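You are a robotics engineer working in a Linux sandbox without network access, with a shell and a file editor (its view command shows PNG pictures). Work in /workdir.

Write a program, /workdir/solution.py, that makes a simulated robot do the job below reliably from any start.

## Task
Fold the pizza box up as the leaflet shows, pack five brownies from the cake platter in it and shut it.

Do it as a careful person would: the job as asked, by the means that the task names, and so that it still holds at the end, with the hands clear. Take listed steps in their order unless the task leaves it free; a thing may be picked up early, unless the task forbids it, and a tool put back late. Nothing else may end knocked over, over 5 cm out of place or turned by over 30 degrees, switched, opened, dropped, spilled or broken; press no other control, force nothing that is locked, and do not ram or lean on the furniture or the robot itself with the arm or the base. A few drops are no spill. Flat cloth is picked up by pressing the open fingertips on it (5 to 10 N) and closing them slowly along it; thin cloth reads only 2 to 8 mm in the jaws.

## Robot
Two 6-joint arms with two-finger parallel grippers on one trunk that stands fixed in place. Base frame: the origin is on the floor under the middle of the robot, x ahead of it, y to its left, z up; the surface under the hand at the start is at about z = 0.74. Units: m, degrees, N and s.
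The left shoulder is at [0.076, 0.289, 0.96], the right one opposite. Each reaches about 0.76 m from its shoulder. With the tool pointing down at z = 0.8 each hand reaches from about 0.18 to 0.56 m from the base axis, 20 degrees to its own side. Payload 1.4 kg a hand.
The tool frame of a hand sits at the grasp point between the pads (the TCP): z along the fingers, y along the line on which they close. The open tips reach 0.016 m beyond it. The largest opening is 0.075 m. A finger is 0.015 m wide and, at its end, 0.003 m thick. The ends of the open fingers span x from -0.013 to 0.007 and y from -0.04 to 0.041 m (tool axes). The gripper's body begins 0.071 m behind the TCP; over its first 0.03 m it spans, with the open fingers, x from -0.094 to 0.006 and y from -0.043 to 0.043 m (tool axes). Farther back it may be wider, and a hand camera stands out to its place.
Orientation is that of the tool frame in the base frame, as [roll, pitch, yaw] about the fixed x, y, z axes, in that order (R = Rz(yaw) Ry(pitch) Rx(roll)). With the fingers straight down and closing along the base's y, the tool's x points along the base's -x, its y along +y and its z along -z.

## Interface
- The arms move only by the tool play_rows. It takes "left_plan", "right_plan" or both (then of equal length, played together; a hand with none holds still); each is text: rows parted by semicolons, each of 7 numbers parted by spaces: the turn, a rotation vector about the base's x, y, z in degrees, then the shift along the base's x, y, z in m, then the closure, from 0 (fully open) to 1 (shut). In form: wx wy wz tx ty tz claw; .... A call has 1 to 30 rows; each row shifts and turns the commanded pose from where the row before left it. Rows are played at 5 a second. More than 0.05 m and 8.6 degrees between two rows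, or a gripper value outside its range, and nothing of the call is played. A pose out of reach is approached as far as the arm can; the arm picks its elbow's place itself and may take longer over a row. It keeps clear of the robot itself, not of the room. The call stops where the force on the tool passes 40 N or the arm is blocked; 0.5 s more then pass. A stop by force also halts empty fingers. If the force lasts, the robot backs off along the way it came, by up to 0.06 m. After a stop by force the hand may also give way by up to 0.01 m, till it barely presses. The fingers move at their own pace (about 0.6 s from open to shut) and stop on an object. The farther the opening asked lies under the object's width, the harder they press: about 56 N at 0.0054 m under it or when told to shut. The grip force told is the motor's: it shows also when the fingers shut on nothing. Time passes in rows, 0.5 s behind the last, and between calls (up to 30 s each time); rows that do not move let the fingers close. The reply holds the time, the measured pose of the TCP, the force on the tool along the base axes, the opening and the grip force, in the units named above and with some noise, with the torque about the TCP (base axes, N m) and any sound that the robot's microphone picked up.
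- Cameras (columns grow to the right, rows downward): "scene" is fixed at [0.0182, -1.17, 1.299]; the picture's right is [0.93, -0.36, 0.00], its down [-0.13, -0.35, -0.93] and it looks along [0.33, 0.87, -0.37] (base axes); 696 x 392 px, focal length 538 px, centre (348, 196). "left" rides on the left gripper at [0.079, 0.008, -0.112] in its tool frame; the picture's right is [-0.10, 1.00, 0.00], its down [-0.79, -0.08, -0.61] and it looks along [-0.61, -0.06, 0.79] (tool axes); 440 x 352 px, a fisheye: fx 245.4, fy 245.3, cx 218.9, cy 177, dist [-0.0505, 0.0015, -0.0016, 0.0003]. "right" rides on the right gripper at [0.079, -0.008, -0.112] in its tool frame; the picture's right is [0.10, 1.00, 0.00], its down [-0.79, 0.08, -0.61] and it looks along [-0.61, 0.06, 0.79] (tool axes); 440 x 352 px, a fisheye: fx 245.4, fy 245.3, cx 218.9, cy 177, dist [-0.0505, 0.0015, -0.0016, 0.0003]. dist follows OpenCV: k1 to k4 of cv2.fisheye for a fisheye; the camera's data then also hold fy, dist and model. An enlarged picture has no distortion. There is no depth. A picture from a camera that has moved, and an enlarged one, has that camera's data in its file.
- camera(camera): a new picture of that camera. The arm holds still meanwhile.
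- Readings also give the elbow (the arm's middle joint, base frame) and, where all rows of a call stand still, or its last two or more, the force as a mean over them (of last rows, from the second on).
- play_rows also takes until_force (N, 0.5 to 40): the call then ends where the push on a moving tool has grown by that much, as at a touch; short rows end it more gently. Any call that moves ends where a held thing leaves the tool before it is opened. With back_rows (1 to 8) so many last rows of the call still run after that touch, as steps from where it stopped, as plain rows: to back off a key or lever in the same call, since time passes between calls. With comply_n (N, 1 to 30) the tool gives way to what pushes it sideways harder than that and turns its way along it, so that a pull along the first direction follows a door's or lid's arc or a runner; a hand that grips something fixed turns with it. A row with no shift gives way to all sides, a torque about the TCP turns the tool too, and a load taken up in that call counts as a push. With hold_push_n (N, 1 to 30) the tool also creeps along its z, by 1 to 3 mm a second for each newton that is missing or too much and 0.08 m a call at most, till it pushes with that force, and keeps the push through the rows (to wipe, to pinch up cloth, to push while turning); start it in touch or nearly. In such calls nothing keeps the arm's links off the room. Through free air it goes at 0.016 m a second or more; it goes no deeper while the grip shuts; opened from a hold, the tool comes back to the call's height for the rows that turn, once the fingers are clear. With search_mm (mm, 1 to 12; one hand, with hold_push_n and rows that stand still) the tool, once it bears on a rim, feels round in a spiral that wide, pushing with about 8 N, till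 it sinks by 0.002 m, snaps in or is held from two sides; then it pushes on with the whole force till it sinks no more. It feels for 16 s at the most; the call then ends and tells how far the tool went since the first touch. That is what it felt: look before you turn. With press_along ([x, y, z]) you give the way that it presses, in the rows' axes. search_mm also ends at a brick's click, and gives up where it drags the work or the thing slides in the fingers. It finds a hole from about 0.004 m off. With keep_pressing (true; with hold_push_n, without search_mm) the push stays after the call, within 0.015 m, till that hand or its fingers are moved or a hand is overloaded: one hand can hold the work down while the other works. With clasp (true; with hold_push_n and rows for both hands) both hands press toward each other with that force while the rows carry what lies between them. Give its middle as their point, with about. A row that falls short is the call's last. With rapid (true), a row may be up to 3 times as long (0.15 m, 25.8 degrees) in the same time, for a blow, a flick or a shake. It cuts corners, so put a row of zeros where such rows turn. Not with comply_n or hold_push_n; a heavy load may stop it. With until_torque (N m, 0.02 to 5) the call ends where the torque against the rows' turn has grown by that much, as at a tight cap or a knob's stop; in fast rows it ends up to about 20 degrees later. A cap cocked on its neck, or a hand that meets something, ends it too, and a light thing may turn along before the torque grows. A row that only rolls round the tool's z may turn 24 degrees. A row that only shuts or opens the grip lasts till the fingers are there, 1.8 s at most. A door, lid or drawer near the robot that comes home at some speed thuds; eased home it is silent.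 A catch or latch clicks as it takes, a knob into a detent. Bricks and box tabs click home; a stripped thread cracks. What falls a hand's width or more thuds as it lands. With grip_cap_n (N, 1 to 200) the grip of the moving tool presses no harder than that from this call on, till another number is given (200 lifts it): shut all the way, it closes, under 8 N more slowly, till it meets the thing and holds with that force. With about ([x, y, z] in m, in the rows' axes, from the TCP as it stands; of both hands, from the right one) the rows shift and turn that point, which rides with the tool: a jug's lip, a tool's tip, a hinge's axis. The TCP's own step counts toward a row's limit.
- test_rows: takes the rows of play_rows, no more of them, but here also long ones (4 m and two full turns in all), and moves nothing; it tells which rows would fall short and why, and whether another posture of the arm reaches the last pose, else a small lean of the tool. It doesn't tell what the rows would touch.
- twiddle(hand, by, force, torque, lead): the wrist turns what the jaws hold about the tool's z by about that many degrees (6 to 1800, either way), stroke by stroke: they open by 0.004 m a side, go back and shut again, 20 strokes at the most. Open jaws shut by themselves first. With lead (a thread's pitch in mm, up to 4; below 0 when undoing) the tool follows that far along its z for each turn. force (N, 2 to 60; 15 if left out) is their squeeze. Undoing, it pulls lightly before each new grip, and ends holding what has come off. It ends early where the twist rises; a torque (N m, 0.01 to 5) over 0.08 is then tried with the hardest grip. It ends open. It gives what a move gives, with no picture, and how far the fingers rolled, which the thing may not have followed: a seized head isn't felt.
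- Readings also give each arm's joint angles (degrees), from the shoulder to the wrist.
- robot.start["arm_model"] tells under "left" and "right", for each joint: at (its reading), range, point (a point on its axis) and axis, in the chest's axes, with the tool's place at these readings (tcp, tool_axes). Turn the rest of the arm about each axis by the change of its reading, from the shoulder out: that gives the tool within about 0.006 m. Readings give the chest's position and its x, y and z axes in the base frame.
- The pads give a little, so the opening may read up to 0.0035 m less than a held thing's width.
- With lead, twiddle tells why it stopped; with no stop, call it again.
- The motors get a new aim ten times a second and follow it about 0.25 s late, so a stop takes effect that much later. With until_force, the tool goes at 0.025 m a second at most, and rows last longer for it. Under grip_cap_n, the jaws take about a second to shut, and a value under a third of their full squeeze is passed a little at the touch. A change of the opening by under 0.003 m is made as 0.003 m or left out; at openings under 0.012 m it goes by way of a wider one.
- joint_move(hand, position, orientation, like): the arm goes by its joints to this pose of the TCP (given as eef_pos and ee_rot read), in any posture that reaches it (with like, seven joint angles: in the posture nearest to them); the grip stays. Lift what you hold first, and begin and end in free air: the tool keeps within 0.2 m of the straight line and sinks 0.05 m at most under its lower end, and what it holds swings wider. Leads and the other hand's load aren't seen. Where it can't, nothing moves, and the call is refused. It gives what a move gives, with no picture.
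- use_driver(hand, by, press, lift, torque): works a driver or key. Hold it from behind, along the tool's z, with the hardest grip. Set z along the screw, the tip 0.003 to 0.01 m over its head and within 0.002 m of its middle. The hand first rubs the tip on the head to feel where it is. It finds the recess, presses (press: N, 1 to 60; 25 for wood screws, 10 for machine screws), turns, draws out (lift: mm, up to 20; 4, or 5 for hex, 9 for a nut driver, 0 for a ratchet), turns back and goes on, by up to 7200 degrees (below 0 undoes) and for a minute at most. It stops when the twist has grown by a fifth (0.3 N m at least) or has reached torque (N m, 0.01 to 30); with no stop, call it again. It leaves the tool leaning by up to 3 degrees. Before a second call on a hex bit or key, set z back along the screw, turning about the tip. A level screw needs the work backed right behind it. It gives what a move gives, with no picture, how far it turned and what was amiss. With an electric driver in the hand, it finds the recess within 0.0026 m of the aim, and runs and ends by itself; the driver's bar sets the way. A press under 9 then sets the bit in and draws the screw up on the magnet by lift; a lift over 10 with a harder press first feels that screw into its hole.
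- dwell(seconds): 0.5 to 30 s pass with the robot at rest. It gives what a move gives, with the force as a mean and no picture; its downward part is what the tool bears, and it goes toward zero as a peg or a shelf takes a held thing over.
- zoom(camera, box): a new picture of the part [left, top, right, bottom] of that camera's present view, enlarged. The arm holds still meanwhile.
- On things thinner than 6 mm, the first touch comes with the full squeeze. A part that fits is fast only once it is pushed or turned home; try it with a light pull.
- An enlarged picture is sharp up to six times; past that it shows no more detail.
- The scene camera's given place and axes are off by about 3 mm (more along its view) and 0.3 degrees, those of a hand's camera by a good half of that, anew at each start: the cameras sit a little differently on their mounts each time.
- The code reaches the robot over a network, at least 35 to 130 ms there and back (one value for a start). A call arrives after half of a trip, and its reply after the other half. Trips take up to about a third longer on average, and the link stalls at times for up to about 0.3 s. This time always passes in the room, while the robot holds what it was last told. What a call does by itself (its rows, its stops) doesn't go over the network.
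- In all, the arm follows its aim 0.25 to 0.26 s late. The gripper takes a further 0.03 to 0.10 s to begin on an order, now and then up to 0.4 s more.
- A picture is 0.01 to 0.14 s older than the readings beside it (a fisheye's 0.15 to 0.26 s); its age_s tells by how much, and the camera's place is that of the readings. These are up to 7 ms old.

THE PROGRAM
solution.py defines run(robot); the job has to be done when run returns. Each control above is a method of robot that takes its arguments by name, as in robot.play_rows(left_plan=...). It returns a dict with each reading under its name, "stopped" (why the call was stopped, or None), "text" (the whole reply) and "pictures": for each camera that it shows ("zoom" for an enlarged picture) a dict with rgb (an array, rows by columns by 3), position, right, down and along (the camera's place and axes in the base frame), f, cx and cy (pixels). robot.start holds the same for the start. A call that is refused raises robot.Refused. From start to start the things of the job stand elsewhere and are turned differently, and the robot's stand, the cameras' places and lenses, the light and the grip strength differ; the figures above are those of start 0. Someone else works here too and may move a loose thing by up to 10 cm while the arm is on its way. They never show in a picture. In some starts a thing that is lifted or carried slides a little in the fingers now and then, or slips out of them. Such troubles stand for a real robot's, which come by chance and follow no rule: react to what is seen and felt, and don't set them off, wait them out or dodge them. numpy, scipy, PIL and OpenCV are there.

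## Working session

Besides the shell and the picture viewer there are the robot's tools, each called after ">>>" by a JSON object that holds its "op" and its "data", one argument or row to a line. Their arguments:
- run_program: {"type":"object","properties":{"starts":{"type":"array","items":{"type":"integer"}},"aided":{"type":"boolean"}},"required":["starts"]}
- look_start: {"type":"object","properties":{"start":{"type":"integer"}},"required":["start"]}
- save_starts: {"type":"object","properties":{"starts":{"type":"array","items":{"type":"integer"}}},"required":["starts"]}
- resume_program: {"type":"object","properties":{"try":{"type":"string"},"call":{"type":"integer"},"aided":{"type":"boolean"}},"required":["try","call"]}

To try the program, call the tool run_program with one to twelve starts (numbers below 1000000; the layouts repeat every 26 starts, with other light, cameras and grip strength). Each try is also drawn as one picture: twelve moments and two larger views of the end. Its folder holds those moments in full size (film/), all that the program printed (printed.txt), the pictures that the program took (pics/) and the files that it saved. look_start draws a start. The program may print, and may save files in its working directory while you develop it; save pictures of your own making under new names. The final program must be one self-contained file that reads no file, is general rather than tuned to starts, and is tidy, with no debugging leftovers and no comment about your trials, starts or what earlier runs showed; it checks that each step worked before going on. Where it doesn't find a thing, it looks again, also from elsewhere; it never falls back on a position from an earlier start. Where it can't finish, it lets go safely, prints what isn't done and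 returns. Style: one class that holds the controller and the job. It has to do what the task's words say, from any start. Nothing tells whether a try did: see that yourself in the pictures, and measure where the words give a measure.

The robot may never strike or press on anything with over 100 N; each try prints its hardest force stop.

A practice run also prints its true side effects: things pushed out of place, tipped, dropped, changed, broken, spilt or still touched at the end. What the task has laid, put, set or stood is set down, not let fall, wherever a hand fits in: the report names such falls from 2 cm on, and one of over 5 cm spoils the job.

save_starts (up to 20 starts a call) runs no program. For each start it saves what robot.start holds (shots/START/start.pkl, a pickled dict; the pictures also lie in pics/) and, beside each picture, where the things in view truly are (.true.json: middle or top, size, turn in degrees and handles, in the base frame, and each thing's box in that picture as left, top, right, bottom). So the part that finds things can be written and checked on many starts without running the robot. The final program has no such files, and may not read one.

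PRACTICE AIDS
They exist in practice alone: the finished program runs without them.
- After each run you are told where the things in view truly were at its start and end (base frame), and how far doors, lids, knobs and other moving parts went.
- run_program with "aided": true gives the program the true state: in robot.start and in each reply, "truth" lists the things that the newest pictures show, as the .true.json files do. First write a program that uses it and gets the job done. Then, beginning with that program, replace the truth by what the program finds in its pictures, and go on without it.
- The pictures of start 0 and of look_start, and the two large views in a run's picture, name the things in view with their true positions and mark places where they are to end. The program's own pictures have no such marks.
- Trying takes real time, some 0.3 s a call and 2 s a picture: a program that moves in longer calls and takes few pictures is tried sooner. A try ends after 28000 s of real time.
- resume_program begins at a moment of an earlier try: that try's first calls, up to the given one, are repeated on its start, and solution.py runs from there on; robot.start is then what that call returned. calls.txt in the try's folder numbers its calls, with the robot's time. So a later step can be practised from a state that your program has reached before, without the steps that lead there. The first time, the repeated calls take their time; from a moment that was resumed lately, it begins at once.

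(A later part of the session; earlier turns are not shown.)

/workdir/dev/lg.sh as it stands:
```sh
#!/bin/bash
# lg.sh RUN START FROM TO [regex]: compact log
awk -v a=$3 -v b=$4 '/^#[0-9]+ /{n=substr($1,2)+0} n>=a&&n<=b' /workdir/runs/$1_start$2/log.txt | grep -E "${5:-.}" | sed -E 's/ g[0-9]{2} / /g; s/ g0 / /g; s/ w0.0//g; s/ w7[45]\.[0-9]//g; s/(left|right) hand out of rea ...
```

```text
start 70: the program ran to its end; ended at 892 s after 446 calls; force stops 3, the hardest at 52 N; side effects: none; picture: runs/096_start70/film.png
truly, at the start (base frame, m): pizza box middle [0.406, 0.026, 0.741], turned 170.0 degrees; brownie middle [0.61, -0.14, 0.757], turned -87.0 degrees; pizza box inside top [0.406, 0.024, 0.743], turned 170.0 degrees; brownie middle [0.61, 0.015, 0.757], turned -91.0 degrees; brownie middle [0.611, 0.17, 0.757], turned -87.0 degrees; brownie middle [0.609, 0.092, 0.757], turned -92.0 degrees; brownie middle [0.611, -0.063, 0.757], turned -88.0 degrees; pizza box right front ear middle [0.307, 0.172, 0.741], turned to -0.0 degrees (shut 90.0, open 0.0); pizza box wall top middle [0.433, 0.18, 0.741], turned to -0.0 degrees (shut 90.0, open 0.0); pizza box front wall middle [0.428, 0.151, 0.741], turned to -0.0 degrees (shut 90.0, open 0.0); pizza box inner wall middle [0.437, 0.208, 0.741], turned to 0.0 degrees (shut 90.0, open 0.0); pizza box right side middle [0.286, 0.046, 0.741], turned to 0.0 degrees (shut 90.0, open 0.0); pizza box left front ear middle [0.548, 0.131, 0.741], turned to -0.0 degrees (shut 90.0, open 0.0); pizza box right back ear middle [0.265, -0.079, 0.741], turned to 0.0 degrees (shut 90.0, open 0.0); pizza box right lid wing middle [0.253, -0.205, 0.741], turned to 0.0 degrees (shut 90.0, open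 0.0); pizza box back wall middle [0.385, -0.1, 0.741], turned to -0.0 degrees (shut 90.0, open 0.0)
truly, at the end (base frame, m): pizza box wall top middle [0.362, 0.239, 0.793], turned to 85.1 degrees (shut 90.0, open 0.0); pizza box front wall middle [0.362, 0.243, 0.767], turned to 89.5 degrees (shut 90.0, open 0.0); pizza box inner wall middle [0.362, 0.235, 0.768], turned to 94.0 degrees (shut 90.0, open 0.0); pizza box lid flap middle [0.362, 0.231, 0.766], turned to 85.8 degrees (shut 90.0, open 0.0); pizza box lid middle [0.358, 0.134, 0.79], turned to 94.0 degrees (shut 90.0, open 0.0); pizza box right side middle [0.262, 0.145, 0.767], turned to 90.5 degrees (shut 90.0, open 0.0); pizza box right lid wing middle [0.267, 0.14, 0.769], turned to 92.6 degrees (shut 90.0, open 0.0); pizza box left side middle [0.454, 0.137, 0.767], turned to 90.0 degrees (shut 90.0, open 0.0)
truly, parts that move: pizza box right front ear turns from 90 (shut) to 0 (open) degrees: -0 at the start, -77.8 to 135.4 on the way, 89.6 at the end; pizza box wall top turns from 90 (shut) to 0 (open) degrees: -0 at the start, -0.1 to 88.7 on the way, 85.1 at the end; pizza box front wall turns from 90 (shut) to 0 (open) degrees: -0 at the start, -0.1 to 90.7 on the way, 89.5 at the end; pizza box inner wall turns from 90 (shut) to 0 (open) degrees: 0 at the start, 0 to 139 on the way, 94 at the end; pizza box right side turns from 90 (shut) to 0 (open) degrees: 0 at the start, 0 to 160.7 on the way, 90.5 at the end; pizza box left front ear turns from 90 (shut) to 0 (open) degrees: -0 at the start, -65.5 to 133.1 on the way, 89.6 at the end; pizza box right back ear turns from 90 (shut) to 0 (open) degrees: 0 at the start, -77.8 to 170.6 on the way, 94.1 at the end; pizza box right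 lid wing turns from 90 (shut) to 0 (open) degrees: 0 at the start, -0.1 to 158.1 on the way, 92.6 at the end
stage1 #17 t23; stage2 #123 t238; stage3 #143 t280; stage4 #178 t353; roll #227 t456; stage5 #242 t490; stage6 #307 t661; stage7 #418 t830; stage8 #444 t888; MARK stop #444 t888 nFE=90 WT=85 FW=90 IW=94 nS=90 fFE=90 nBE=94 nW=93 BW=91 FL=86 fS=90 L=94 fW=93 fBE=95; MARK end #446 t892 nFE=90 WT=85 FW=90 IW=94 nS=90 fFE=90 nBE=94 nW=93 BW=91 FL=86 fS=90 L=94 fW=93 fBE=95;

start 71: the program ran to its end; ended at 920 s after 449 calls; force stops 3, the hardest at 54 N; side effects: none; picture: runs/096_start71/film.png
truly, at the start (base frame, m): pizza box middle [0.327, -0.082, 0.741], turned 174.0 degrees; brownie middle [0.566, -0.122, 0.757], turned -88.0 degrees; pizza box inside top [0.327, -0.084, 0.743], turned 174.0 degrees; brownie middle [0.565, -0.2, 0.757], turned -87.0 degrees; brownie middle [0.566, 0.11, 0.757], turned -87.0 degrees; brownie middle [0.564, 0.033, 0.757], turned -92.0 degrees; brownie middle [0.565, -0.045, 0.757], turned -91.0 degrees; pizza box inner wall middle [0.347, 0.101, 0.741], turned to 0.0 degrees (shut 90.0, open 0.0); pizza box wall top middle [0.344, 0.073, 0.741], turned to -0.0 degrees (shut 90.0, open 0.0); pizza box front wall middle [0.341, 0.044, 0.741], turned to -0.0 degrees (shut 90.0, open 0.0); pizza box right front ear middle [0.219, 0.057, 0.741], turned to -0.0 degrees (shut 90.0, open 0.0); pizza box back wall middle [0.314, -0.209, 0.741], turned to -0.0 degrees (shut 90.0, open 0.0); pizza box left front ear middle [0.462, 0.032, 0.741], turned to -0.0 degrees (shut 90.0, open 0.0); pizza box right back ear middle [0.193, -0.196, 0.741], turned to 0.0 degrees (shut 90.0, open 0.0);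 pizza box right side middle [0.206, -0.07, 0.741], turned to 0.0 degrees (shut 90.0, open 0.0); pizza box left back ear middle [0.435, -0.221, 0.741], turned to 0.0 degrees (shut 90.0, open 0.0)
truly, at the end (base frame, m): pizza box middle [0.357, 0.143, 0.741], turned 178.0 degrees; brownie middle [0.393, 0.082, 0.753], turned -2.0 degrees; pizza box inside top [0.357, 0.141, 0.743], turned 178.0 degrees; brownie middle [0.314, 0.086, 0.753], turned -2.0 degrees; brownie middle [0.397, 0.13, 0.753], turned -2.0 degrees; brownie middle [0.316, 0.147, 0.753], turned 178.0 degrees; brownie middle [0.401, 0.193, 0.753], turned -179.0 degrees; pizza box wall top middle [0.361, 0.241, 0.793], turned to 87.2 degrees (shut 90.0, open 0.0); pizza box front wall middle [0.361, 0.245, 0.767], turned to 89.5 degrees (shut 90.0, open 0.0); pizza box inner wall middle [0.361, 0.238, 0.768], turned to 92.0 degrees (shut 90.0, open 0.0); pizza box lid flap middle [0.344, -0.194, 0.823], turned to 78.8 degrees (shut 90.0, open 0.0); pizza box right side middle [0.261, 0.147, 0.767], turned to 90.2 degrees (shut 90.0, open 0.0); pizza box left side middle [0.453, 0.139, 0.767], turned to 90.5 degrees (shut 90.0, open 0.0); pizza box right lid wing middle [0.257, -0.096, 0.798], turned to 93.1 degrees (shut 90.0, open 0.0); pizza box lid middle [0.348, -0.101, 0.778], turned to 0.1 degrees (shut 90.0, open 0.0); yellow t-shirt middle [0.673, 0.409, 0.773], its own corners (two of the hem, then the upper outer ends) [[0.658, 0.366, 0.741], [0.653, 0.42, 0.741], [0.654, 0.508, 0.741], [0.725, 0.364, 0.741]], the middle of its top edge [0.675, 0.439, 0.797], 19% lying open
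truly, parts that move: pizza box inner wall turns from 90 (shut) to 0 (open) degrees: 0 at the start, 0 to 137.8 on the way, 92 at the end; pizza box wall top turns from 90 (shut) to 0 (open) degrees: -0 at the start, -0 to 90.3 on the way, 87.2 at the end; pizza box front wall turns from 90 (shut) to 0 (open) degrees: -0 at the start, -0.1 to 90.8 on the way, 89.5 at the end; pizza box right front ear turns from 90 (shut) to 0 (open) degrees: -0 at the start, -76.4 to 133.4 on the way, 89.6 at the end; pizza box back wall turns from 90 (shut) to 0 (open) degrees: -0 at the start, -2.3 to 22.4 on the way, 14.3 at the end; pizza box left front ear turns from 90 (shut) to 0 (open) degrees: -0 at the start, -57.6 to 137.6 on the way, 89.6 at the end; pizza box right back ear turns from 90 (shut) to 0 (open) degrees: 0 at the start, -76.4 to 162.3 on the way, 91.2 at the end; pizza box right side turns from 90 (shut) to 0 (open) degrees: 0 at the start, 0 to 160.4 on the way, 90.2 at the end
stage1 #17 t22; stage2 #86 t153; stage3 #104 t190; stage4 #137 t261; roll #174 t348; stage5 #189 t382; stage6 #252 t540; stage7 #362 t710; GIVEUP the lid does not stay shut
MARK stop #447 t916 IW=92 WT=87 FW=90 nFE=90 BW=14 fFE=90 nBE=91 nS=90 fBE=96 FL=79 fW=93 nW=93 fS=90; MARK end #449 t920 IW=92 WT=87 FW=90 nFE=90 BW=14 fFE=90 nBE=91 nS=90 fBE=96 FL=79 fW=93 nW=93 fS=90;

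start 73: the program ran to its end; ended at 902 s after 448 calls; force stops 6, the hardest at 49 N; side effects: none; picture: runs/096_start73/film.png
truly, at the start (base frame, m): pizza box middle [0.449, -0.026, 0.741], turned -179.0 degrees; brownie middle [0.664, -0.017, 0.757], turned -92.0 degrees; pizza box inside top [0.449, -0.028, 0.743], turned -179.0 degrees; brownie middle [0.666, 0.06, 0.757], turned -87.0 degrees; brownie middle [0.665, -0.25, 0.757], turned -87.0 degrees; brownie middle [0.665, -0.095, 0.757], turned -91.0 degrees; brownie middle [0.666, -0.172, 0.757], turned -88.0 degrees; pizza box right back ear middle [0.328, -0.154, 0.741], turned to 0.0 degrees (shut 90.0, open 0.0); pizza box right front ear middle [0.326, 0.1, 0.741], turned to -0.0 degrees (shut 90.0, open 0.0); pizza box right lid wing middle [0.339, -0.28, 0.741], turned to 0.0 degrees (shut 90.0, open 0.0); pizza box right side middle [0.327, -0.028, 0.741], turned to 0.0 degrees (shut 90.0, open 0.0); pizza box back wall middle [0.45, -0.154, 0.741], turned to -0.0 degrees (shut 90.0, open 0.0); pizza box front wall middle [0.448, 0.101, 0.741], turned to -0.0 degrees (shut 90.0, open 0.0); pizza box wall top middle [0.447, 0.13, 0.741], turned to -0.0 degrees (shut 90.0, open 0.0); pizza box lid middle [0.451, -0.276, 0.741], turned to 0.0 degrees (shut 90.0, open 0.0); pizza box inner wall middle [0.447, 0.158, 0.741], turned to 0.0 degrees (shut 90.0, open 0.0)
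truly, at the end (base frame, m): pizza box wall top middle [0.363, 0.218, 0.793], turned to 82.9 degrees (shut 90.0, open 0.0); pizza box front wall middle [0.363, 0.221, 0.767], turned to 89.5 degrees (shut 90.0, open 0.0); pizza box inner wall middle [0.363, 0.214, 0.768], turned to 96.3 degrees (shut 90.0, open 0.0); pizza box lid flap middle [0.363, 0.21, 0.765], turned to 85.6 degrees (shut 90.0, open 0.0); pizza box lid middle [0.361, 0.113, 0.789], turned to 94.2 degrees (shut 90.0, open 0.0); pizza box right side middle [0.264, 0.121, 0.767], turned to 89.9 degrees (shut 90.0, open 0.0); pizza box right lid wing middle [0.27, 0.117, 0.769], turned to 92.1 degrees (shut 90.0, open 0.0); pizza box left side middle [0.457, 0.118, 0.767], turned to 90.3 degrees (shut 90.0, open 0.0)
truly, parts that move: pizza box right back ear turns from 90 (shut) to 0 (open) degrees: 0 at the start, -76.1 to 167.2 on the way, 96.2 at the end; pizza box right front ear turns from 90 (shut) to 0 (open) degrees: -0 at the start, -76.1 to 131.6 on the way, 89.6 at the end; pizza box right lid wing turns from 90 (shut) to 0 (open) degrees: 0 at the start, 0 to 157 on the way, 92.1 at the end; pizza box right side turns from 90 (shut) to 0 (open) degrees: 0 at the start, 0 to 160.3 on the way, 89.9 at the end; pizza box back wall turns from 90 (shut) to 0 (open) degrees: -0 at the start, -0.6 to 90.7 on the way, 90.7 at the end; pizza box front wall turns from 90 (shut) to 0 (open) degrees: -0 at the start, -0.1 to 90.6 on the way, 89.5 at the end; pizza box wall top turns from 90 (shut) to 0 (open) degrees: -0 at the start, -0.1 to 88.3 on the way, 82.9 at the end; pizza box lid turns from 90 (shut) to 0 (open) degrees: 0 at the start, -1.8 to 94.2 on the way, 94.2 at the end
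stage1 #17 t23; stage2 #140 t260; stage3 #158 t299; stage4 #191 t371; roll #230 t464; stage5 #248 t502; stage6 #308 t662; stage7 #421 t839; stage8 #446 t898; MARK stop #446 t898 nBE=96 nFE=90 nW=92 nS=90 BW=91 FW=90 WT=83 L=94 IW=96 FL=86 fFE=90 fS=90 fW=93 fBE=98; MARK end #448 t902 nBE=96 nFE=90 nW=92 nS=90 BW=91 FW=90 WT=83 L=94 IW=96 FL=86 fFE=90 fS=90 fW=93 fBE=98;

start 74: the program ran to its end; ended at 830 s after 415 calls; force stops 4, the hardest at 46 N; side effects: none; picture: runs/096_start74/film.png
truly, at the start (base frame, m): pizza box middle [0.32, 0.05, 0.741], turned 170.0 degrees; brownie middle [0.516, 0.11, 0.757], turned -87.0 degrees; pizza box inside top [0.319, 0.048, 0.743], turned 170.0 degrees; brownie middle [0.516, -0.122, 0.757], turned -88.0 degrees; brownie middle [0.515, -0.2, 0.757], turned -87.0 degrees; brownie middle [0.515, -0.045, 0.757], turned -91.0 degrees; brownie middle [0.514, 0.033, 0.757], turned -92.0 degrees; pizza box lid middle [0.278, -0.196, 0.741], turned to 0.0 degrees (shut 90.0, open 0.0); pizza box right side middle [0.199, 0.07, 0.741], turned to 0.0 degrees (shut 90.0, open 0.0); pizza box back wall middle [0.298, -0.076, 0.741], turned to -0.0 degrees (shut 90.0, open 0.0); pizza box right front ear middle [0.221, 0.196, 0.741], turned to -0.0 degrees (shut 90.0, open 0.0); pizza box front wall middle [0.341, 0.175, 0.741], turned to -0.0 degrees (shut 90.0, open 0.0); pizza box left lid wing middle [0.388, -0.218, 0.741], turned to 0.0 degrees (shut 90.0, open 0.0); pizza box right lid wing middle [0.166, -0.18, 0.741], turned to 0.0 degrees (shut 90.0, open 0.0); pizza box wall top middle [0.346, 0.204, 0.741], turned to -0.0 degrees (shut 90.0, open 0.0); pizza box lid flap middle [0.258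, -0.312, 0.741], turned to 0.0 degrees (shut 90.0, open 0.0)
truly, at the end (base frame, m): pizza box wall top middle [0.361, 0.239, 0.793], turned to 87.0 degrees (shut 90.0, open 0.0); pizza box front wall middle [0.362, 0.242, 0.767], turned to 89.5 degrees (shut 90.0, open 0.0); pizza box inner wall middle [0.361, 0.235, 0.768], turned to 92.2 degrees (shut 90.0, open 0.0); pizza box lid flap middle [0.361, 0.23, 0.765], turned to 85.5 degrees (shut 90.0, open 0.0); pizza box lid middle [0.358, 0.133, 0.789], turned to 94.3 degrees (shut 90.0, open 0.0); yellow t-shirt middle [0.623, 0.409, 0.773], its own corners (two of the hem, then the upper outer ends) [[0.608, 0.366, 0.741], [0.603, 0.42, 0.741], [0.604, 0.508, 0.741], [0.675, 0.364, 0.741]], the middle of its top edge [0.625, 0.439, 0.797], 19% lying open; pizza box right side middle [0.262, 0.143, 0.767], turned to 90.2 degrees (shut 90.0, open 0.0); pizza box right lid wing middle [0.267, 0.139, 0.769], turned to 91.6 degrees (shut 90.0, open 0.0); folded teal t-shirt middle [0.615, -0.379, 0.771], turned -89.0 degrees; pizza box left side middle [0.455, 0.137, 0.767], turned to 90.6 degrees (shut 90.0, open 0.0); folded blue t-shirt middle [0.625, -0.375, 0.75], turned -91.0 degrees
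truly, parts that move: pizza box lid turns from 90 (shut) to 0 (open) degrees: 0 at the start, -1.8 to 94.3 on the way, 94.3 at the end; pizza box right side turns from 90 (shut) to 0 (open) degrees: 0 at the start, 0 to 160.8 on the way, 90.2 at the end; pizza box back wall turns from 90 (shut) to 0 (open) degrees: -0 at the start, -2.5 to 90.5 on the way, 90.5 at the end; pizza box right front ear turns from 90 (shut) to 0 (open) degrees: -0 at the start, -78.1 to 137.6 on the way, 89.6 at the end; pizza box front wall turns from 90 (shut) to 0 (open) degrees: -0 at the start, -0.1 to 90.7 on the way, 89.5 at the end; pizza box left lid wing turns from 90 (shut) to 0 (open) degrees: 0 at the start, 0 to 159.9 on the way, 93.6 at the end; pizza box right lid wing turns from 90 (shut) to 0 (open) degrees: 0 at the start, 0 to 155.5 on the way, 91.6 at the end; pizza box wall top turns from 90 (shut) to 0 (open) degrees: -0 at the start, -0.5 to 90.6 on the way, 87 at the end
stage1 #17 t23; stage2 #84 t163; stage3 #116 t222; stage4 #150 t295; roll #193 t395; stage5 #208 t429; stage6 #274 t595; stage7 #387 t767; stage8 #413 t826; MARK stop #413 t826 L=94 nS=90 BW=90 nFE=90 FW=90 fW=94 nW=92 WT=87 FL=86 IW=92 nBE=90 fS=91 fBE=99 fFE=90; MARK end #415 t830 L=94 nS=90 BW=90 nFE=90 FW=90 fW=94 nW=92 WT=87 FL=86 IW=92 nBE=90 fS=91 fBE=99 fFE=90;

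start 75: the program ran to its end; ended at 818 s after 389 calls; force stops 3, the hardest at 51 N; side effects: none; picture: runs/096_start75/film.png
truly, at the start (base frame, m): pizza box middle [0.452, 0.036, 0.741], turned 173.0 degrees; brownie middle [0.664, 0.133, 0.757], turned -92.0 degrees; pizza box inside top [0.451, 0.034, 0.743], turned 173.0 degrees; brownie middle [0.665, 0.055, 0.757], turned -91.0 degrees; brownie middle [0.666, -0.022, 0.757], turned -88.0 degrees; brownie middle [0.666, 0.21, 0.757], turned -87.0 degrees; brownie middle [0.665, -0.1, 0.757], turned -87.0 degrees; pizza box right front ear middle [0.345, 0.177, 0.741], turned to -0.0 degrees (shut 90.0, open 0.0); pizza box right back ear middle [0.316, -0.076, 0.741], turned to 0.0 degrees (shut 90.0, open 0.0); pizza box right lid wing middle [0.311, -0.202, 0.741], turned to 0.0 degrees (shut 90.0, open 0.0); pizza box wall top middle [0.469, 0.191, 0.741], turned to -0.0 degrees (shut 90.0, open 0.0); pizza box back wall middle [0.437, -0.091, 0.741], turned to -0.0 degrees (shut 90.0, open 0.0); pizza box front wall middle [0.466, 0.162, 0.741], turned to -0.0 degrees (shut 90.0, open 0.0); pizza box inner wall middle [0.473, 0.219, 0.741], turned to 0.0 degrees (shut 90.0, open 0.0); pizza box right side middle [0.33, 0.05, 0.741], turned to 0.0 degrees (shut 90.0, open 0.0); pizza box lid middle [0.423, -0.212, 0.741], turned to 0.0 degrees (shut 90.0, open 0.0)
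truly, at the end (base frame, m): pizza box wall top middle [0.361, 0.218, 0.793], turned to 84.2 degrees (shut 90.0, open 0.0); pizza box front wall middle [0.361, 0.221, 0.767], turned to 89.5 degrees (shut 90.0, open 0.0); pizza box inner wall middle [0.361, 0.214, 0.768], turned to 95.0 degrees (shut 90.0, open 0.0); pizza box lid flap middle [0.361, 0.21, 0.765], turned to 85.5 degrees (shut 90.0, open 0.0); pizza box lid middle [0.36, 0.112, 0.789], turned to 94.3 degrees (shut 90.0, open 0.0); pizza box right side middle [0.264, 0.12, 0.767], turned to 90.0 degrees (shut 90.0, open 0.0); pizza box right lid wing middle [0.269, 0.116, 0.769], turned to 92.7 degrees (shut 90.0, open 0.0); pizza box left side middle [0.457, 0.119, 0.767], turned to 90.1 degrees (shut 90.0, open 0.0)
truly, parts that move: pizza box right front ear turns from 90 (shut) to 0 (open) degrees: -0 at the start, -77.6 to 132.3 on the way, 89.6 at the end; pizza box right back ear turns from 90 (shut) to 0 (open) degrees: 0 at the start, -77.5 to 166.1 on the way, 95.4 at the end; pizza box right lid wing turns from 90 (shut) to 0 (open) degrees: 0 at the start, 0 to 158.2 on the way, 92.7 at the end; pizza box wall top turns from 90 (shut) to 0 (open) degrees: -0 at the start, -0 to 88 on the way, 84.2 at the end; pizza box back wall turns from 90 (shut) to 0 (open) degrees: -0 at the start, -0.6 to 90.6 on the way, 90.6 at the end; pizza box front wall turns from 90 (shut) to 0 (open) degrees: -0 at the start, -0.1 to 90.6 on the way, 89.5 at the end; pizza box inner wall turns from 90 (shut) to 0 (open) degrees: 0 at the start, 0 to 135.8 on the way, 95 at the end; pizza box right side turns from 90 (shut) to 0 (open) degrees: 0 at the start, 0 to 160.7 on the way, 90 at the end
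stage1 #17 t24; stage2 #85 t174; stage3 #104 t216; stage4 #138 t292; roll #177 t383; stage5 #192 t409; stage6 #259 t582; stage7 #363 t754; stage8 #387 t814; MARK stop #387 t814 nFE=90 nBE=95 nW=93 WT=84 BW=91 FW=90 IW=95 nS=90 L=94 FL=86 fFE=90 fS=90 fW=92 fBE=95; MARK end #389 t818 nFE=90 nBE=95 nW=93 WT=84 BW=91 FW=90 IW=95 nS=90 L=94 FL=86 fFE=90 fS=90 fW=92 fBE=95;

start 76: the program ran to its end; ended at 824 s after 401 calls; force stops 4, the hardest at 48 N; side effects: none; picture: runs/096_start76/film.png
truly, at the start (base frame, m): pizza box middle [0.446, -0.017, 0.741], turned 164.0 degrees; brownie middle [0.666, 0.06, 0.757], turned -87.0 degrees; pizza box inside top [0.446, -0.019, 0.743], turned 164.0 degrees; brownie middle [0.666, -0.172, 0.757], turned -88.0 degrees; brownie middle [0.665, -0.095, 0.757], turned -91.0 degrees; brownie middle [0.664, -0.017, 0.757], turned -92.0 degrees; brownie middle [0.665, -0.25, 0.757], turned -87.0 degrees; pizza box right lid wing middle [0.268, -0.229, 0.741], turned to 0.0 degrees (shut 90.0, open 0.0); pizza box right back ear middle [0.294, -0.105, 0.741], turned to 0.0 degrees (shut 90.0, open 0.0); pizza box lid middle [0.377, -0.256, 0.741], turned to -0.0 degrees (shut 90.0, open 0.0); pizza box back wall middle [0.411, -0.139, 0.741], turned to -0.0 degrees (shut 90.0, open 0.0); pizza box lid flap middle [0.344, -0.369, 0.741], turned to 0.0 degrees (shut 90.0, open 0.0); pizza box right side middle [0.329, 0.017, 0.741], turned to 0.0 degrees (shut 90.0, open 0.0); pizza box left lid wing middle [0.484, -0.291, 0.741], turned to 0.0 degrees (shut 90.0, open 0.0); pizza box left back ear middle [0.528, -0.173, 0.741], turned to 0.0 degrees (shut 90.0, open 0.0); pizza box left side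 middle [0.564, -0.051, 0.741], turned to 0.0 degrees (shut 90.0, open 0.0)
truly, at the end (base frame, m): pizza box middle [0.352, 0.118, 0.741], turned -180.0 degrees; pizza box wall top middle [0.352, 0.216, 0.793], turned to 84.5 degrees (shut 90.0, open 0.0); pizza box front wall middle [0.352, 0.22, 0.767], turned to 89.5 degrees (shut 90.0, open 0.0); pizza box inner wall middle [0.352, 0.212, 0.768], turned to 94.7 degrees (shut 90.0, open 0.0); pizza box lid flap middle [0.352, 0.208, 0.768], turned to 86.5 degrees (shut 90.0, open 0.0); pizza box lid middle [0.352, 0.111, 0.791], turned to 93.3 degrees (shut 90.0, open 0.0); pizza box right side middle [0.256, 0.118, 0.767], turned to 90.3 degrees (shut 90.0, open 0.0); pizza box right lid wing middle [0.261, 0.114, 0.771], turned to 92.5 degrees (shut 90.0, open 0.0); pizza box left side middle [0.448, 0.118, 0.767], turned to 90.7 degrees (shut 90.0, open 0.0)
truly, parts that move: pizza box right lid wing turns from 90 (shut) to 0 (open) degrees: 0 at the start, 0 to 158 on the way, 92.5 at the end; pizza box right back ear turns from 90 (shut) to 0 (open) degrees: 0 at the start, -76.2 to 166.4 on the way, 95.6 at the end; pizza box lid turns from 90 (shut) to 0 (open) degrees: -0 at the start, -1.8 to 93.6 on the way, 93.3 at the end; pizza box back wall turns from 90 (shut) to 0 (open) degrees: -0 at the start, -2.4 to 90.7 on the way, 90.7 at the end; pizza box lid flap turns from 90 (shut) to 0 (open) degrees: 0 at the start, -25.5 to 135.4 on the way, 86.5 at the end; pizza box right side turns from 90 (shut) to 0 (open) degrees: 0 at the start, 0 to 160.3 on the way, 90.3 at the end; pizza box left lid wing turns from 90 (shut) to 0 (open) degrees: 0 at the start, -0.6 to 158.1 on the way, 92.6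 at the end; pizza box left back ear turns from 90 (shut) to 0 (open) degrees: 0 at the start, -65.3 to 166 on the way, 97 at the end
stage1 #17 t24; stage2 #107 t212; stage3 #127 t255; stage4 #162 t330; roll #193 t411; stage5 #208 t435; stage6 #270 t593; stage7 #375 t762; stage8 #399 t821; MARK stop #399 t821 nW=92 nBE=96 L=93 BW=91 FL=86 nS=90 fW=93 fBE=97 fS=91 nFE=90 IW=95 FW=90 WT=84 fFE=90; MARK end #401 t824 nW=92 nBE=96 L=93 BW=91 FL=86 nS=90 fW=93 fBE=97 fS=91 nFE=90 IW=95 FW=90 WT=84 fFE=90;
```

```bash
cd /workdir; wc -l src/*.py; cat src/i_shut.py
```

```text
   375 src/a_head.py
   274 src/b_see.py
   195 src/c_move.py
   184 src/d_job.py
   251 src/e_two.py
   157 src/f_wall.py
   165 src/g_lid.py
   191 src/h_pack.py
   108 src/i_shut.py
     4 src/z_run.py
  1904 total

    # ------------------------------------------------------------ shutting the lid

    def shut_phases(self, across, pitch):
        """Waypoints to come behind the lid, to stand it up, to lead its wings and then its flap in, to press it down
        and to come away."""
        rest, bent, at = self.angle('back wall'), self.angle('lid'), partial(self.lid_way, across, pitch)
        over = [at(*step, push=2) for step in ((92, 28, 0.13, 58), (92, 42, 0.12, 50), (92, 55, 0.11, 40), (90, 71, 0.105, 30))
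                if sum(step[:2]) > min(rest + bent, 150)]
        if rest + bent < 60:
            come = [at(rest, bent, 0.225, 72, 0.03), at(rest, bent, 0.165, 72, 0.022)]
            rise = [at(*step, push=1) for step in ((rest + 8, bent, 0.165, 72), *self.RISE)] + [at(90, 9, 0.14, 64, push=0.5)]
        else:
            come, rise = [at(rest, bent, 0.12, np.interp(rest + bent, (100, 160), (64, 32)), off) for off in (0.06, 0.02)], []
        return [come, rise, over, [at(90, bent, 0.105, lean, push=2) for bent, lean in ((75, 28), (79, 26), (84, 24))],
                [at(90, 90, 0.105, 22, push=push) for push in (3, 8)], [at(90, 90, 0.105, 22, off) for off in (0.004, 0.03, 0.12)]]

    def lid_path(self, across, pitch):
        return [way for phase in self.shut_phases(across, pitch) for way in phase[:1] + phase[-1:]]

    def in_front(self, *steps):
        """Waypoints of the left hand's shut fingers in front of the box, from steps of y and z in mm and their lean."""
        return {'left': [self.way(vec(0, y, z) / 1000, turn(X, -lean) @ attitude(), 0) for y, z, lean in steps]}

    def lower_lid(self, higher):
        """Push the lid over with the right hand, while the left one steadies the box and then tucks the flap in,
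        so many mm higher than usual. If the flap lands on the front wall, it is pushed in deeper."""
        lying = self.angle('back wall') + self.angle('lid') < 60
        self.park('right')
        if lying:
            self.take_box(28, 0.03)
            place = vec(max(0.35, self.table_edge + 0.08), 0.15, 0)
            if np.linalg.norm((place - self.state[BOX]) * [1, 0.4, 0.2]) > 0.015:
                self.slide('left', place)
            self.hold_still(12, 28)
        choice = self.easiest([Choice(60 * abs(across) + 0.1 * pitch, 'right', partial(self.lid_path, across, pitch))
                               for across, pitch in product((0, 0.025, 0.05, -0.03, -0.06), (0, 12, 24))], False)
        come, rise, over, tuck, press, away = self.shut_phases(*choice.phases.args)
        self.glide('right', lifted(come[0], 0.12 * lying))
        if not self.settle({'right': come}, 0.005) and self.miss('right', come[-1]) > 0.02:
            raise GiveUp('the lid is out of reach')
        if lying:
            self.move({'right': rise}, step=0.016, still=1)
            self.leave_box(28, 0.03)
        self.settle(self.in_front((125, 70, 38), (112, 27, 38)), 0.004, step=0.02)
        self.move(self.in_front((106, 27, 38)), step=0.01)
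        self.move({'right': over}, step=0.012, still=1)
        self.move(self.in_front((135, 35, 38), (140, 80, 45)), step=0.02)
        for depth in (79, 73, 67):
            self.settle(self.in_front((130, 110 + higher, 55)), 0.003, step=0.02)
            self.move(self.in_front((103, 94 + higher, 55), (depth, 80 + higher, 55)), step=0.008, still=1)
            self.move({'right': tuck, **self.in_front((depth, 72, 55), (depth + 2, 66, 55), (90, 63, 55))}, step=0.005, still=2)
            self.move(self.in_front((130, 76, 55)), step=0.025)
            self.move({'right': press[:1]}, step=0.01, still=2)
            if self.in_box('right', TIP)[0][2] < 0.066:
                self.move({'right': press}, step=0.01, still=SET)
                break
            self.move({'right': over[-1:]}, step=0.01, still=2)
        self.settle({'right': away, **self.in_front((200, 150, 30))}, 0.03, step=0.012)
        self.disturb(0.008, 3)

    def is_shut(self):
        """Whether the lid is seen to lie level, with the brownies hidden."""
        picture = self.inspect({'back wall': (88, 4), 'lid': (80, 12)})
        showing = self.find_brownies('left', picture, CARD, self.state[BOX][:2], vec(0.07, 0.07))
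        return self.angle('back wall') + self.angle('lid') > 171 and np.sum(showing[:, 3] > 0.65) < 2

    def shut(self):
        for higher in (0, -6, 6, 0):
            self.lower_lid(higher)
            self.park('right')
            if self.is_shut():
                return
            self.expect('back wall', 62, 4)
            self.expect('lid', 50, 4)
        raise GiveUp('the lid does not stay shut')

    # ------------------------------------------------------------ the whole job

    def retire(self):
        """Let go of the box and take both hands out of the way."""
        self.move({'right': [self.aim['right']._replace(width=OPEN, wrench=np.zeros(6))]} if self.holding else
                  {hand: [self.aim[hand]] for hand in HANDS}, still=1, grip_cap_n=200)
        if self.holding:
            self.settle({'right': [lifted(self.aim['right'], 0.05)]}, 0.03)
            self.park('right')
            self.reset(TILT, 0, 0)
            self.leave_box()
        self.let_go()
        for hand in HANDS:
            self.park(hand)

    def steps(self):
        return [('find the blank and the brownies', self.survey), ('fold the sides up', self.fold_sides),
                ('stand the sides upright', self.flatten_sides), ('fold the ears in', self.fold_ears),
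                ('roll the front wall over the ears', self.fold_front_wall),
                ('crease the back wall, the wings and the flap', self.fold_lid), ('pack five brownies', self.pack),
                ('shut the lid', self.shut)]

    def run(self):
        steps = self.steps()
        try:
            while steps:
                steps[0][1]()
                del steps[0]
        except (GiveUp, self.robot.Refused) as trouble:
            print('Stopped: %s. Not done: %s.' % (trouble, '; '.join(name for name, _ in steps)))
        self.retire()
```

```bash
cd /workdir; cat src/g_lid.py
```

```text
    # ------------------------------------------------------------ the back wall and the lid

    # For a panel as the blank lies flat: a point of its crease, the jaws astride of it, the corner of the jaws
    # that is nearest to the crease, and how far from the crease that corner grips.
    ASTRIDE = {
        'far wing': (vec(0.092, -0.308, 0), turn(Z, 24) @ attitude(roll=90), vec(0.007, 0, 0.016), 0.025),
        'near wing': (vec(-0.092, -0.308, 0), turn(Z, -24) @ turn(Y, 180) @ attitude(roll=90), vec(0.007, 0, 0.016), 0.025),
        'flap': (vec(0, -0.3457, 0), turn(Z, -25) @ attitude(roll=90), vec(0.002, 0, 0.016), 0.014),
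    }

    WALL_GRIP = 28                                         # a harder grip would squeeze the wall's tabs out of their slots

    def jaw_way(self, hinge, raised, twist, width, off=0.0, up=0.0, bent=None, pull=0):
        """The jaws are astride of a panel of the lid, which is twisted so far; off and up take them away from it."""
        crease, tool, lead, reach = self.ASTRIDE[hinge]
        rotation, shift = self.posed('lid', {'back wall': raised, 'lid': self.angle('lid') if bent is None else bent})
        swing = turn(cross(PANELS[hinge].outward, Z), twist)
        return self.way(rotation @ (crease + reach * swing @ PANELS[hinge].outward + up * Z) + shift, rotation @ swing @ tool,
                        width, lead + off * Z, -pull * rotation[:, 1], lead)

    def wall_grip(self, height=17, width=0.0, press=0):
        """The left hand's jaws are astride of the front wall, their tips so many mm up; it may hold the box down."""
        return self.way(vec(-16, 98, height) / 1000, attitude(), width, force=-press * Z, at=TIP - 0.06 * Y * (press > 5))

    def twist_phases(self, hinge, raised, bend):
        """Waypoints to grip a panel of the raised lid, to twist it over and back to where it rests, and to let go."""
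        rest, settled = self.angle('back wall'), 0.6 * bend - 6
        first = 28 * (hinge == 'near wing')
        return [[self.jaw_way(hinge, rest, first, OPEN, 0.085, 0.04), self.jaw_way(hinge, rest, first, OPEN, 0.08)],
                [self.jaw_way(hinge, rest, first, 0.065)], [self.jaw_way(hinge, rest, first, 0)],
                [self.jaw_way(hinge, rest + (raised - rest) * min(2 * share, 1), first + share * (bend - first), 0)
                 for share in np.linspace(0, 1, 11)],
                [self.jaw_way(hinge, raised + share * (rest - raised), bend + share * (settled - bend), 0) for share in (0.25, 0.5, 0.75, 1)],
                [self.jaw_way(hinge, rest, settled, 0.025, off) for off in (0, 0.04, 0.08)]]

    def take_box(self, height=17, opening=0.045):
        """Grip the front wall with the left hand."""
        for _ in range(3):
            self.glide('left', self.wall_grip(100, opening))
            self.look('left')
            if self.settle({'left': [self.wall_grip(65, opening)]}, 0.003):
                self.move({'left': [self.wall_grip(height, opening)]}, step=0.02)
                self.move({'left': [self.wall_grip(height)]}, still=4, grip_cap_n=self.WALL_GRIP)
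                self.holding = self.holds_wall()
                if self.holding:
                    return
                self.leave_box(height, opening)
        raise GiveUp('the front wall cannot be gripped')

    def leave_box(self, height=17, opening=0.04):
        self.bracing.clear()
        self.holding = False
        self.settle({'left': [self.wall_grip(height), self.wall_grip(height, opening), self.wall_grip(75, opening)]}, 0.03, step=0.02, grip_cap_n=200)
        self.disturb(0.002, 0.5)

    def hold_still(self, press, height=17):
        """Have the left hand, which grips the front wall, bear down on the table."""
        self.move({'left': [self.wall_grip(height), self.wall_grip(height, press=press)]}, step=0.012)
        self.bracing.add('left')

    def present(self, x, y, yaw, tilt):
        """Take the box that the left hand grips to a place, and stand it there, tipped on its front edge."""
        for _ in range(3):
            self.bracing.clear()
            self.state[TILT] = np.radians(max(tilt, 7))
            ways = [lifted(self.wall_grip(), 0.008)]
            self.state[BOX] = x, y, np.radians(yaw)
            self.settle({'left': ways + [lifted(self.wall_grip(), 0.008)]}, 0.004, step=0.025)
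            self.reset(TILT, np.radians(tilt), np.radians(2 * (tilt > 0)))
            self.hold_still(3 if tilt else 14)
            self.disturb(0.006, 2)
            if self.holds_wall():
                return
            self.reset(TILT, 0, 0)
            self.leave_box()
            self.disturb(0.02, 6)
            self.take_box()
        raise GiveUp('the box slips out of the hand')

    def stand_back(self, x, y, height, tool=None):
        """Take the right hand in a straight line to a place that is clear of the lid."""
        self.settle({'right': [Way(vec(x, y, TABLE + height), self.aim['right'].tool if tool is None else tool, OPEN, np.zeros(6))]},
                    0.03, step=0.05)

    def peer(self, way):
        self.settle({'right': self.over_the_box('right', way) if self.angle('back wall') < 10 else [way]}, 0.01, step=0.05)
        self.observe('right', self.snap('right'))

    def twist(self, hinge, raised, bend):
        """Grip a panel of the lid and bend it over."""
        for _ in range(3):
            self.peer(self.twist_phases(hinge, raised, bend)[0][0])
            near, around, grip, twist, back, away = self.twist_phases(hinge, raised, bend)
            self.settle({'right': near[1:] + around}, 0.004)
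            self.move({'right': grip}, still=2, grip_cap_n=200)
            if self.layers('right') != 1:
                self.move({'right': around + near[1:]}, step=0.02)
                self.expect('back wall', self.angle('back wall'), 7)
                continue
            self.move({'right': twist}, step=0.02, still=SET)
            held = self.layers('right') > 0
            self.move({'right': back + away}, step=0.02)
            self.expect(hinge, *((0.6 * bend - 6, 6) if held else (35, 20)))
            self.expect('back wall', self.angle('back wall'), 5)
            self.expect('lid', self.angle('lid'), 3)
            if held:
                return
        raise GiveUp('the %s cannot be gripped' % hinge)

    def lid_way(self, across, pitch, raised, bent, along, lean, off=0.0, push=0.0):
        """The shut fingers touch the lid's outer face, so far along it from its hinge."""
        rotation, shift = self.posed('lid', {'back wall': raised, 'lid': bent})
        spot, yaw = vec(across, -0.1525 - along, -CARD / 2 - 0.002 - off), np.interp(lean, (40, 70), (0, -20))
        return self.way(rotation @ spot + shift, turn(X, self.state[TILT] * 180 / np.pi) @ turn(Y, -pitch) @ attitude(yaw, roll=lean), 0,
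                        force=push * (rotation[:, 2] + 0.5 * rotation[:, 1] * (bent < 60)))

    RISE = ((45, 0, 0.165, 72), (62, 3, 0.16, 70), (80, 8, 0.15, 68), (92, 17, 0.14, 64))     # as lid_way takes them

    def raise_back_wall(self, x):
        """Tip the box, put a finger under its lid, let the box down again and push the lid upright."""
        at = partial(self.lid_way, -0.02, 0)
        for _ in range(3):
            self.glide('right', Way(vec(0.36, -0.33, TABLE + 0.26), attitude(-35, roll=72), 0, np.zeros(6)), 0.03)
            self.present(x, 0.16, 0, 32)
            raised = max(self.angle('back wall') - 4, -4)
            self.settle({'right': [at(raised, -2, along, 72, 0.035) for along in (0.275, 0.2)]}, 0.006, step=0.04)
            plans = {hand: [] for hand in HANDS}
            for tilt in np.linspace(32, 0, 6):
                self.reset(TILT, np.radians(tilt), 0)
                plans['left'].append(self.wall_grip(press=3))
                plans['right'].append(at(max(38 - 1.2 * tilt, raised), 0, 0.185, 72))
            self.move(plans, step=0.015)
            self.hold_still(14)
            self.move({'right': [at(*step, push=1) for step in self.RISE]}, step=0.02, still=2)
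            self.settle({'right': [at(*step) for step in self.RISE[::-1]] + [at(24, 0, along, 72, 0.02) for along in (0.18, 0.235)]},
                        0.03, step=0.03)
            self.stand_back(0.33, -0.25, 0.32, attitude(-25, roll=50))
            self.disturb(0.006, 2)
            self.expect('lid', -1, 2)
            self.expect('back wall', 24, 10)
            self.observe('right', self.snap('right'))
            if self.angle('back wall') > 14:
                return
        raise GiveUp('the back wall does not stay up')

    def fold_lid(self):
        """With the box in the left hand, crease the back wall, the wings and the flap."""
        x = np.clip(0.355, self.table_edge + 0.04, self.platter_edge - 0.14)
        self.take_box()
        self.raise_back_wall(x)
        self.present(x, 0.3, -22, 14)
        self.twist('far wing', 28, 168)
        self.stand_back(x - 0.065, -0.08, 0.31)
        self.present(x, 0.25, -10, 13)
        self.twist('near wing', 30, 168)
        self.stand_back(0.33, -0.24, 0.32, attitude(-25, roll=60))
        self.present(x, 0.14, 8, 6)
        self.twist('flap', 20, 135)
        self.stand_back(0.36, -0.33, 0.26, attitude(-25, roll=70))
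        self.present(max(0.302, self.platter_edge - 0.274), 0.12, 0, 0)
        self.leave_box()
        self.expect('back wall', 24, 7)
        self.expect('lid', -3, 7)
        self.press_wall()
```

```bash
cd /workdir; W=170 dev/lg.sh 096 71 355 400 | head -90
```

```text
#355 carry |l 158,56,89 w43.3 g2 F-1,1,-1 
#356 carry |l 42,54,93 w43.3 g3 F2,-1,-0 
#357 place |l 38,55,13 w43.3 g2 F-0,0,0 
#358 place |l 39,43,8 w43.3 g2 F0,1,0 
#359 set_jaws |l 39,42,7 w62.3 F0,-0,0 
#360 place |l 39,44,86 w62.3 F-1,0,-2 
#361 look_in |l -0,-3,198 F-1,-0,-0 
#362 look_in SEE l ok 0.94 141 est 306,122,-0.3 FW~91(89)±1 WT~72(89)±5 IW~97(90)±4 BW~31(22)±3 L~7(1)±3 FL~75(78)±10 fS~89(91)±1 fFE~82(90)±3 fBE~95(97)±5 fW~94(93)±6 nS
MARK stage7 #362 IW=90 WT=89 FW=89 nFE=90 BW=22 fFE=90 nBE=91 nS=90 fBE=97 FL=78 fW=93 nW=93 fS=91
#363 take_box |l -15,98,102 w29.8 F-0,-0,0 
#364 take_box SEE l ok 0.84 188 est 304,122,-0.2 FW~91(89)±1 WT~71(89)±5 IW~97(90)±4 BW~29(22)±2 L~8(1)±3 FL~75(78)±10 fS~88(91)±1 fFE~86(90)±1 fBE~96(97)±3 fW~106(93)±2 
#365 take_box |l -16,98,66 w29.8 F-0,-1,1 
#366 take_box |l -16,98,30 w29.8 F0,-0,1 
#367 take_box B310,116,-1.0 IW=91 |l -17,97,29 w8.9 F1,1,2 
#368 slide B357,143,-2.0 |l 29,126,29 w8.9 F-2,-0,-1 
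#369 hold_stil |l -13,98,29 w8.9 F1,-2,14 
#370 lower_lid |r -1,-346,257 F-0,-1,0 
#371 lower_lid FL=84 |r -3,-291,108 F-0,-0,2 
#372 lower_lid |r -0,-81,193 F1,1,0 
#373 leave_box WT=87 |l -17,96,74 w30.4 F0,-1,-1 
#374 lower_lid |l -2,112,27 F-1,0,-0 
#375 lower_lid |l -1,107,27 F0,1,1 
#376 lower_lid |r -7,-7,83 F-2,-1,-1 
#377 lower_lid |l -1,140,79 F0,-1,-1 
#378 lower_lid |l -0,129,110 F0,-1,0 
#379 lower_lid |l 0,80,81 F2,1,-1 
#380 lower_lid |r -6,-4,57 F-1,-2,-0 |l 1,88,67 F-1,-2,0 
#381 lower_lid |l -1,129,78 F-2,-1,1 
#382 lower_lid |r -7,-8,42 F-1,-2,1 
#384 lower_lid BW=14 |r -18,-27,17 F0,0,0 
#385 lower_lid |r -1,3,170 F-0,-1,-0 |l 1,200,150 F1,-1,0 
#386 park FL=79 |r -47,-599,228 w73.3 F1,-0,1 
#387 inspect |l -1,130,152 F-0,-0,1 
#388 inspect SEE l ok 0.64 151 est 351,155,-0.6 FW~95(90)±1 WT~72(87)±6 IW~97(92)±5 BW~90(14)±2 L~87(0)±2 FL~74(79)±2 fS~91(91)±1 fFE~86(90)±3 fBE~96(96)±4 fW~107(93)±3 n
#389 park |l -53,297,227 F1,0,0 
#390 lower_lid |r -4,-137,184 F-1,-0,-0 
#391 lower_lid |r -5,-101,165 F-0,-1,0 
#392 lower_lid |l 0,112,28 F0,1,1 
#393 lower_lid |l -1,105,26 F0,0,1 
#394 lower_lid |r -6,-6,81 F-1,-2,1 
#395 lower_lid |l -1,140,78 F-0,-0,-2 
#396 lower_lid |l -0,130,104 F-1,-0,1 
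#397 lower_lid |l -0,79,73 F0,1,-0 
#398 lower_lid |r -6,-4,57 F-0,-2,0 |l 0,88,65 F-1,-0,1 
#399 lower_lid |l -1,128,77 F-2,-1,0 
#400 lower_lid |r -9,-7,39 F-2,-2,1 
```

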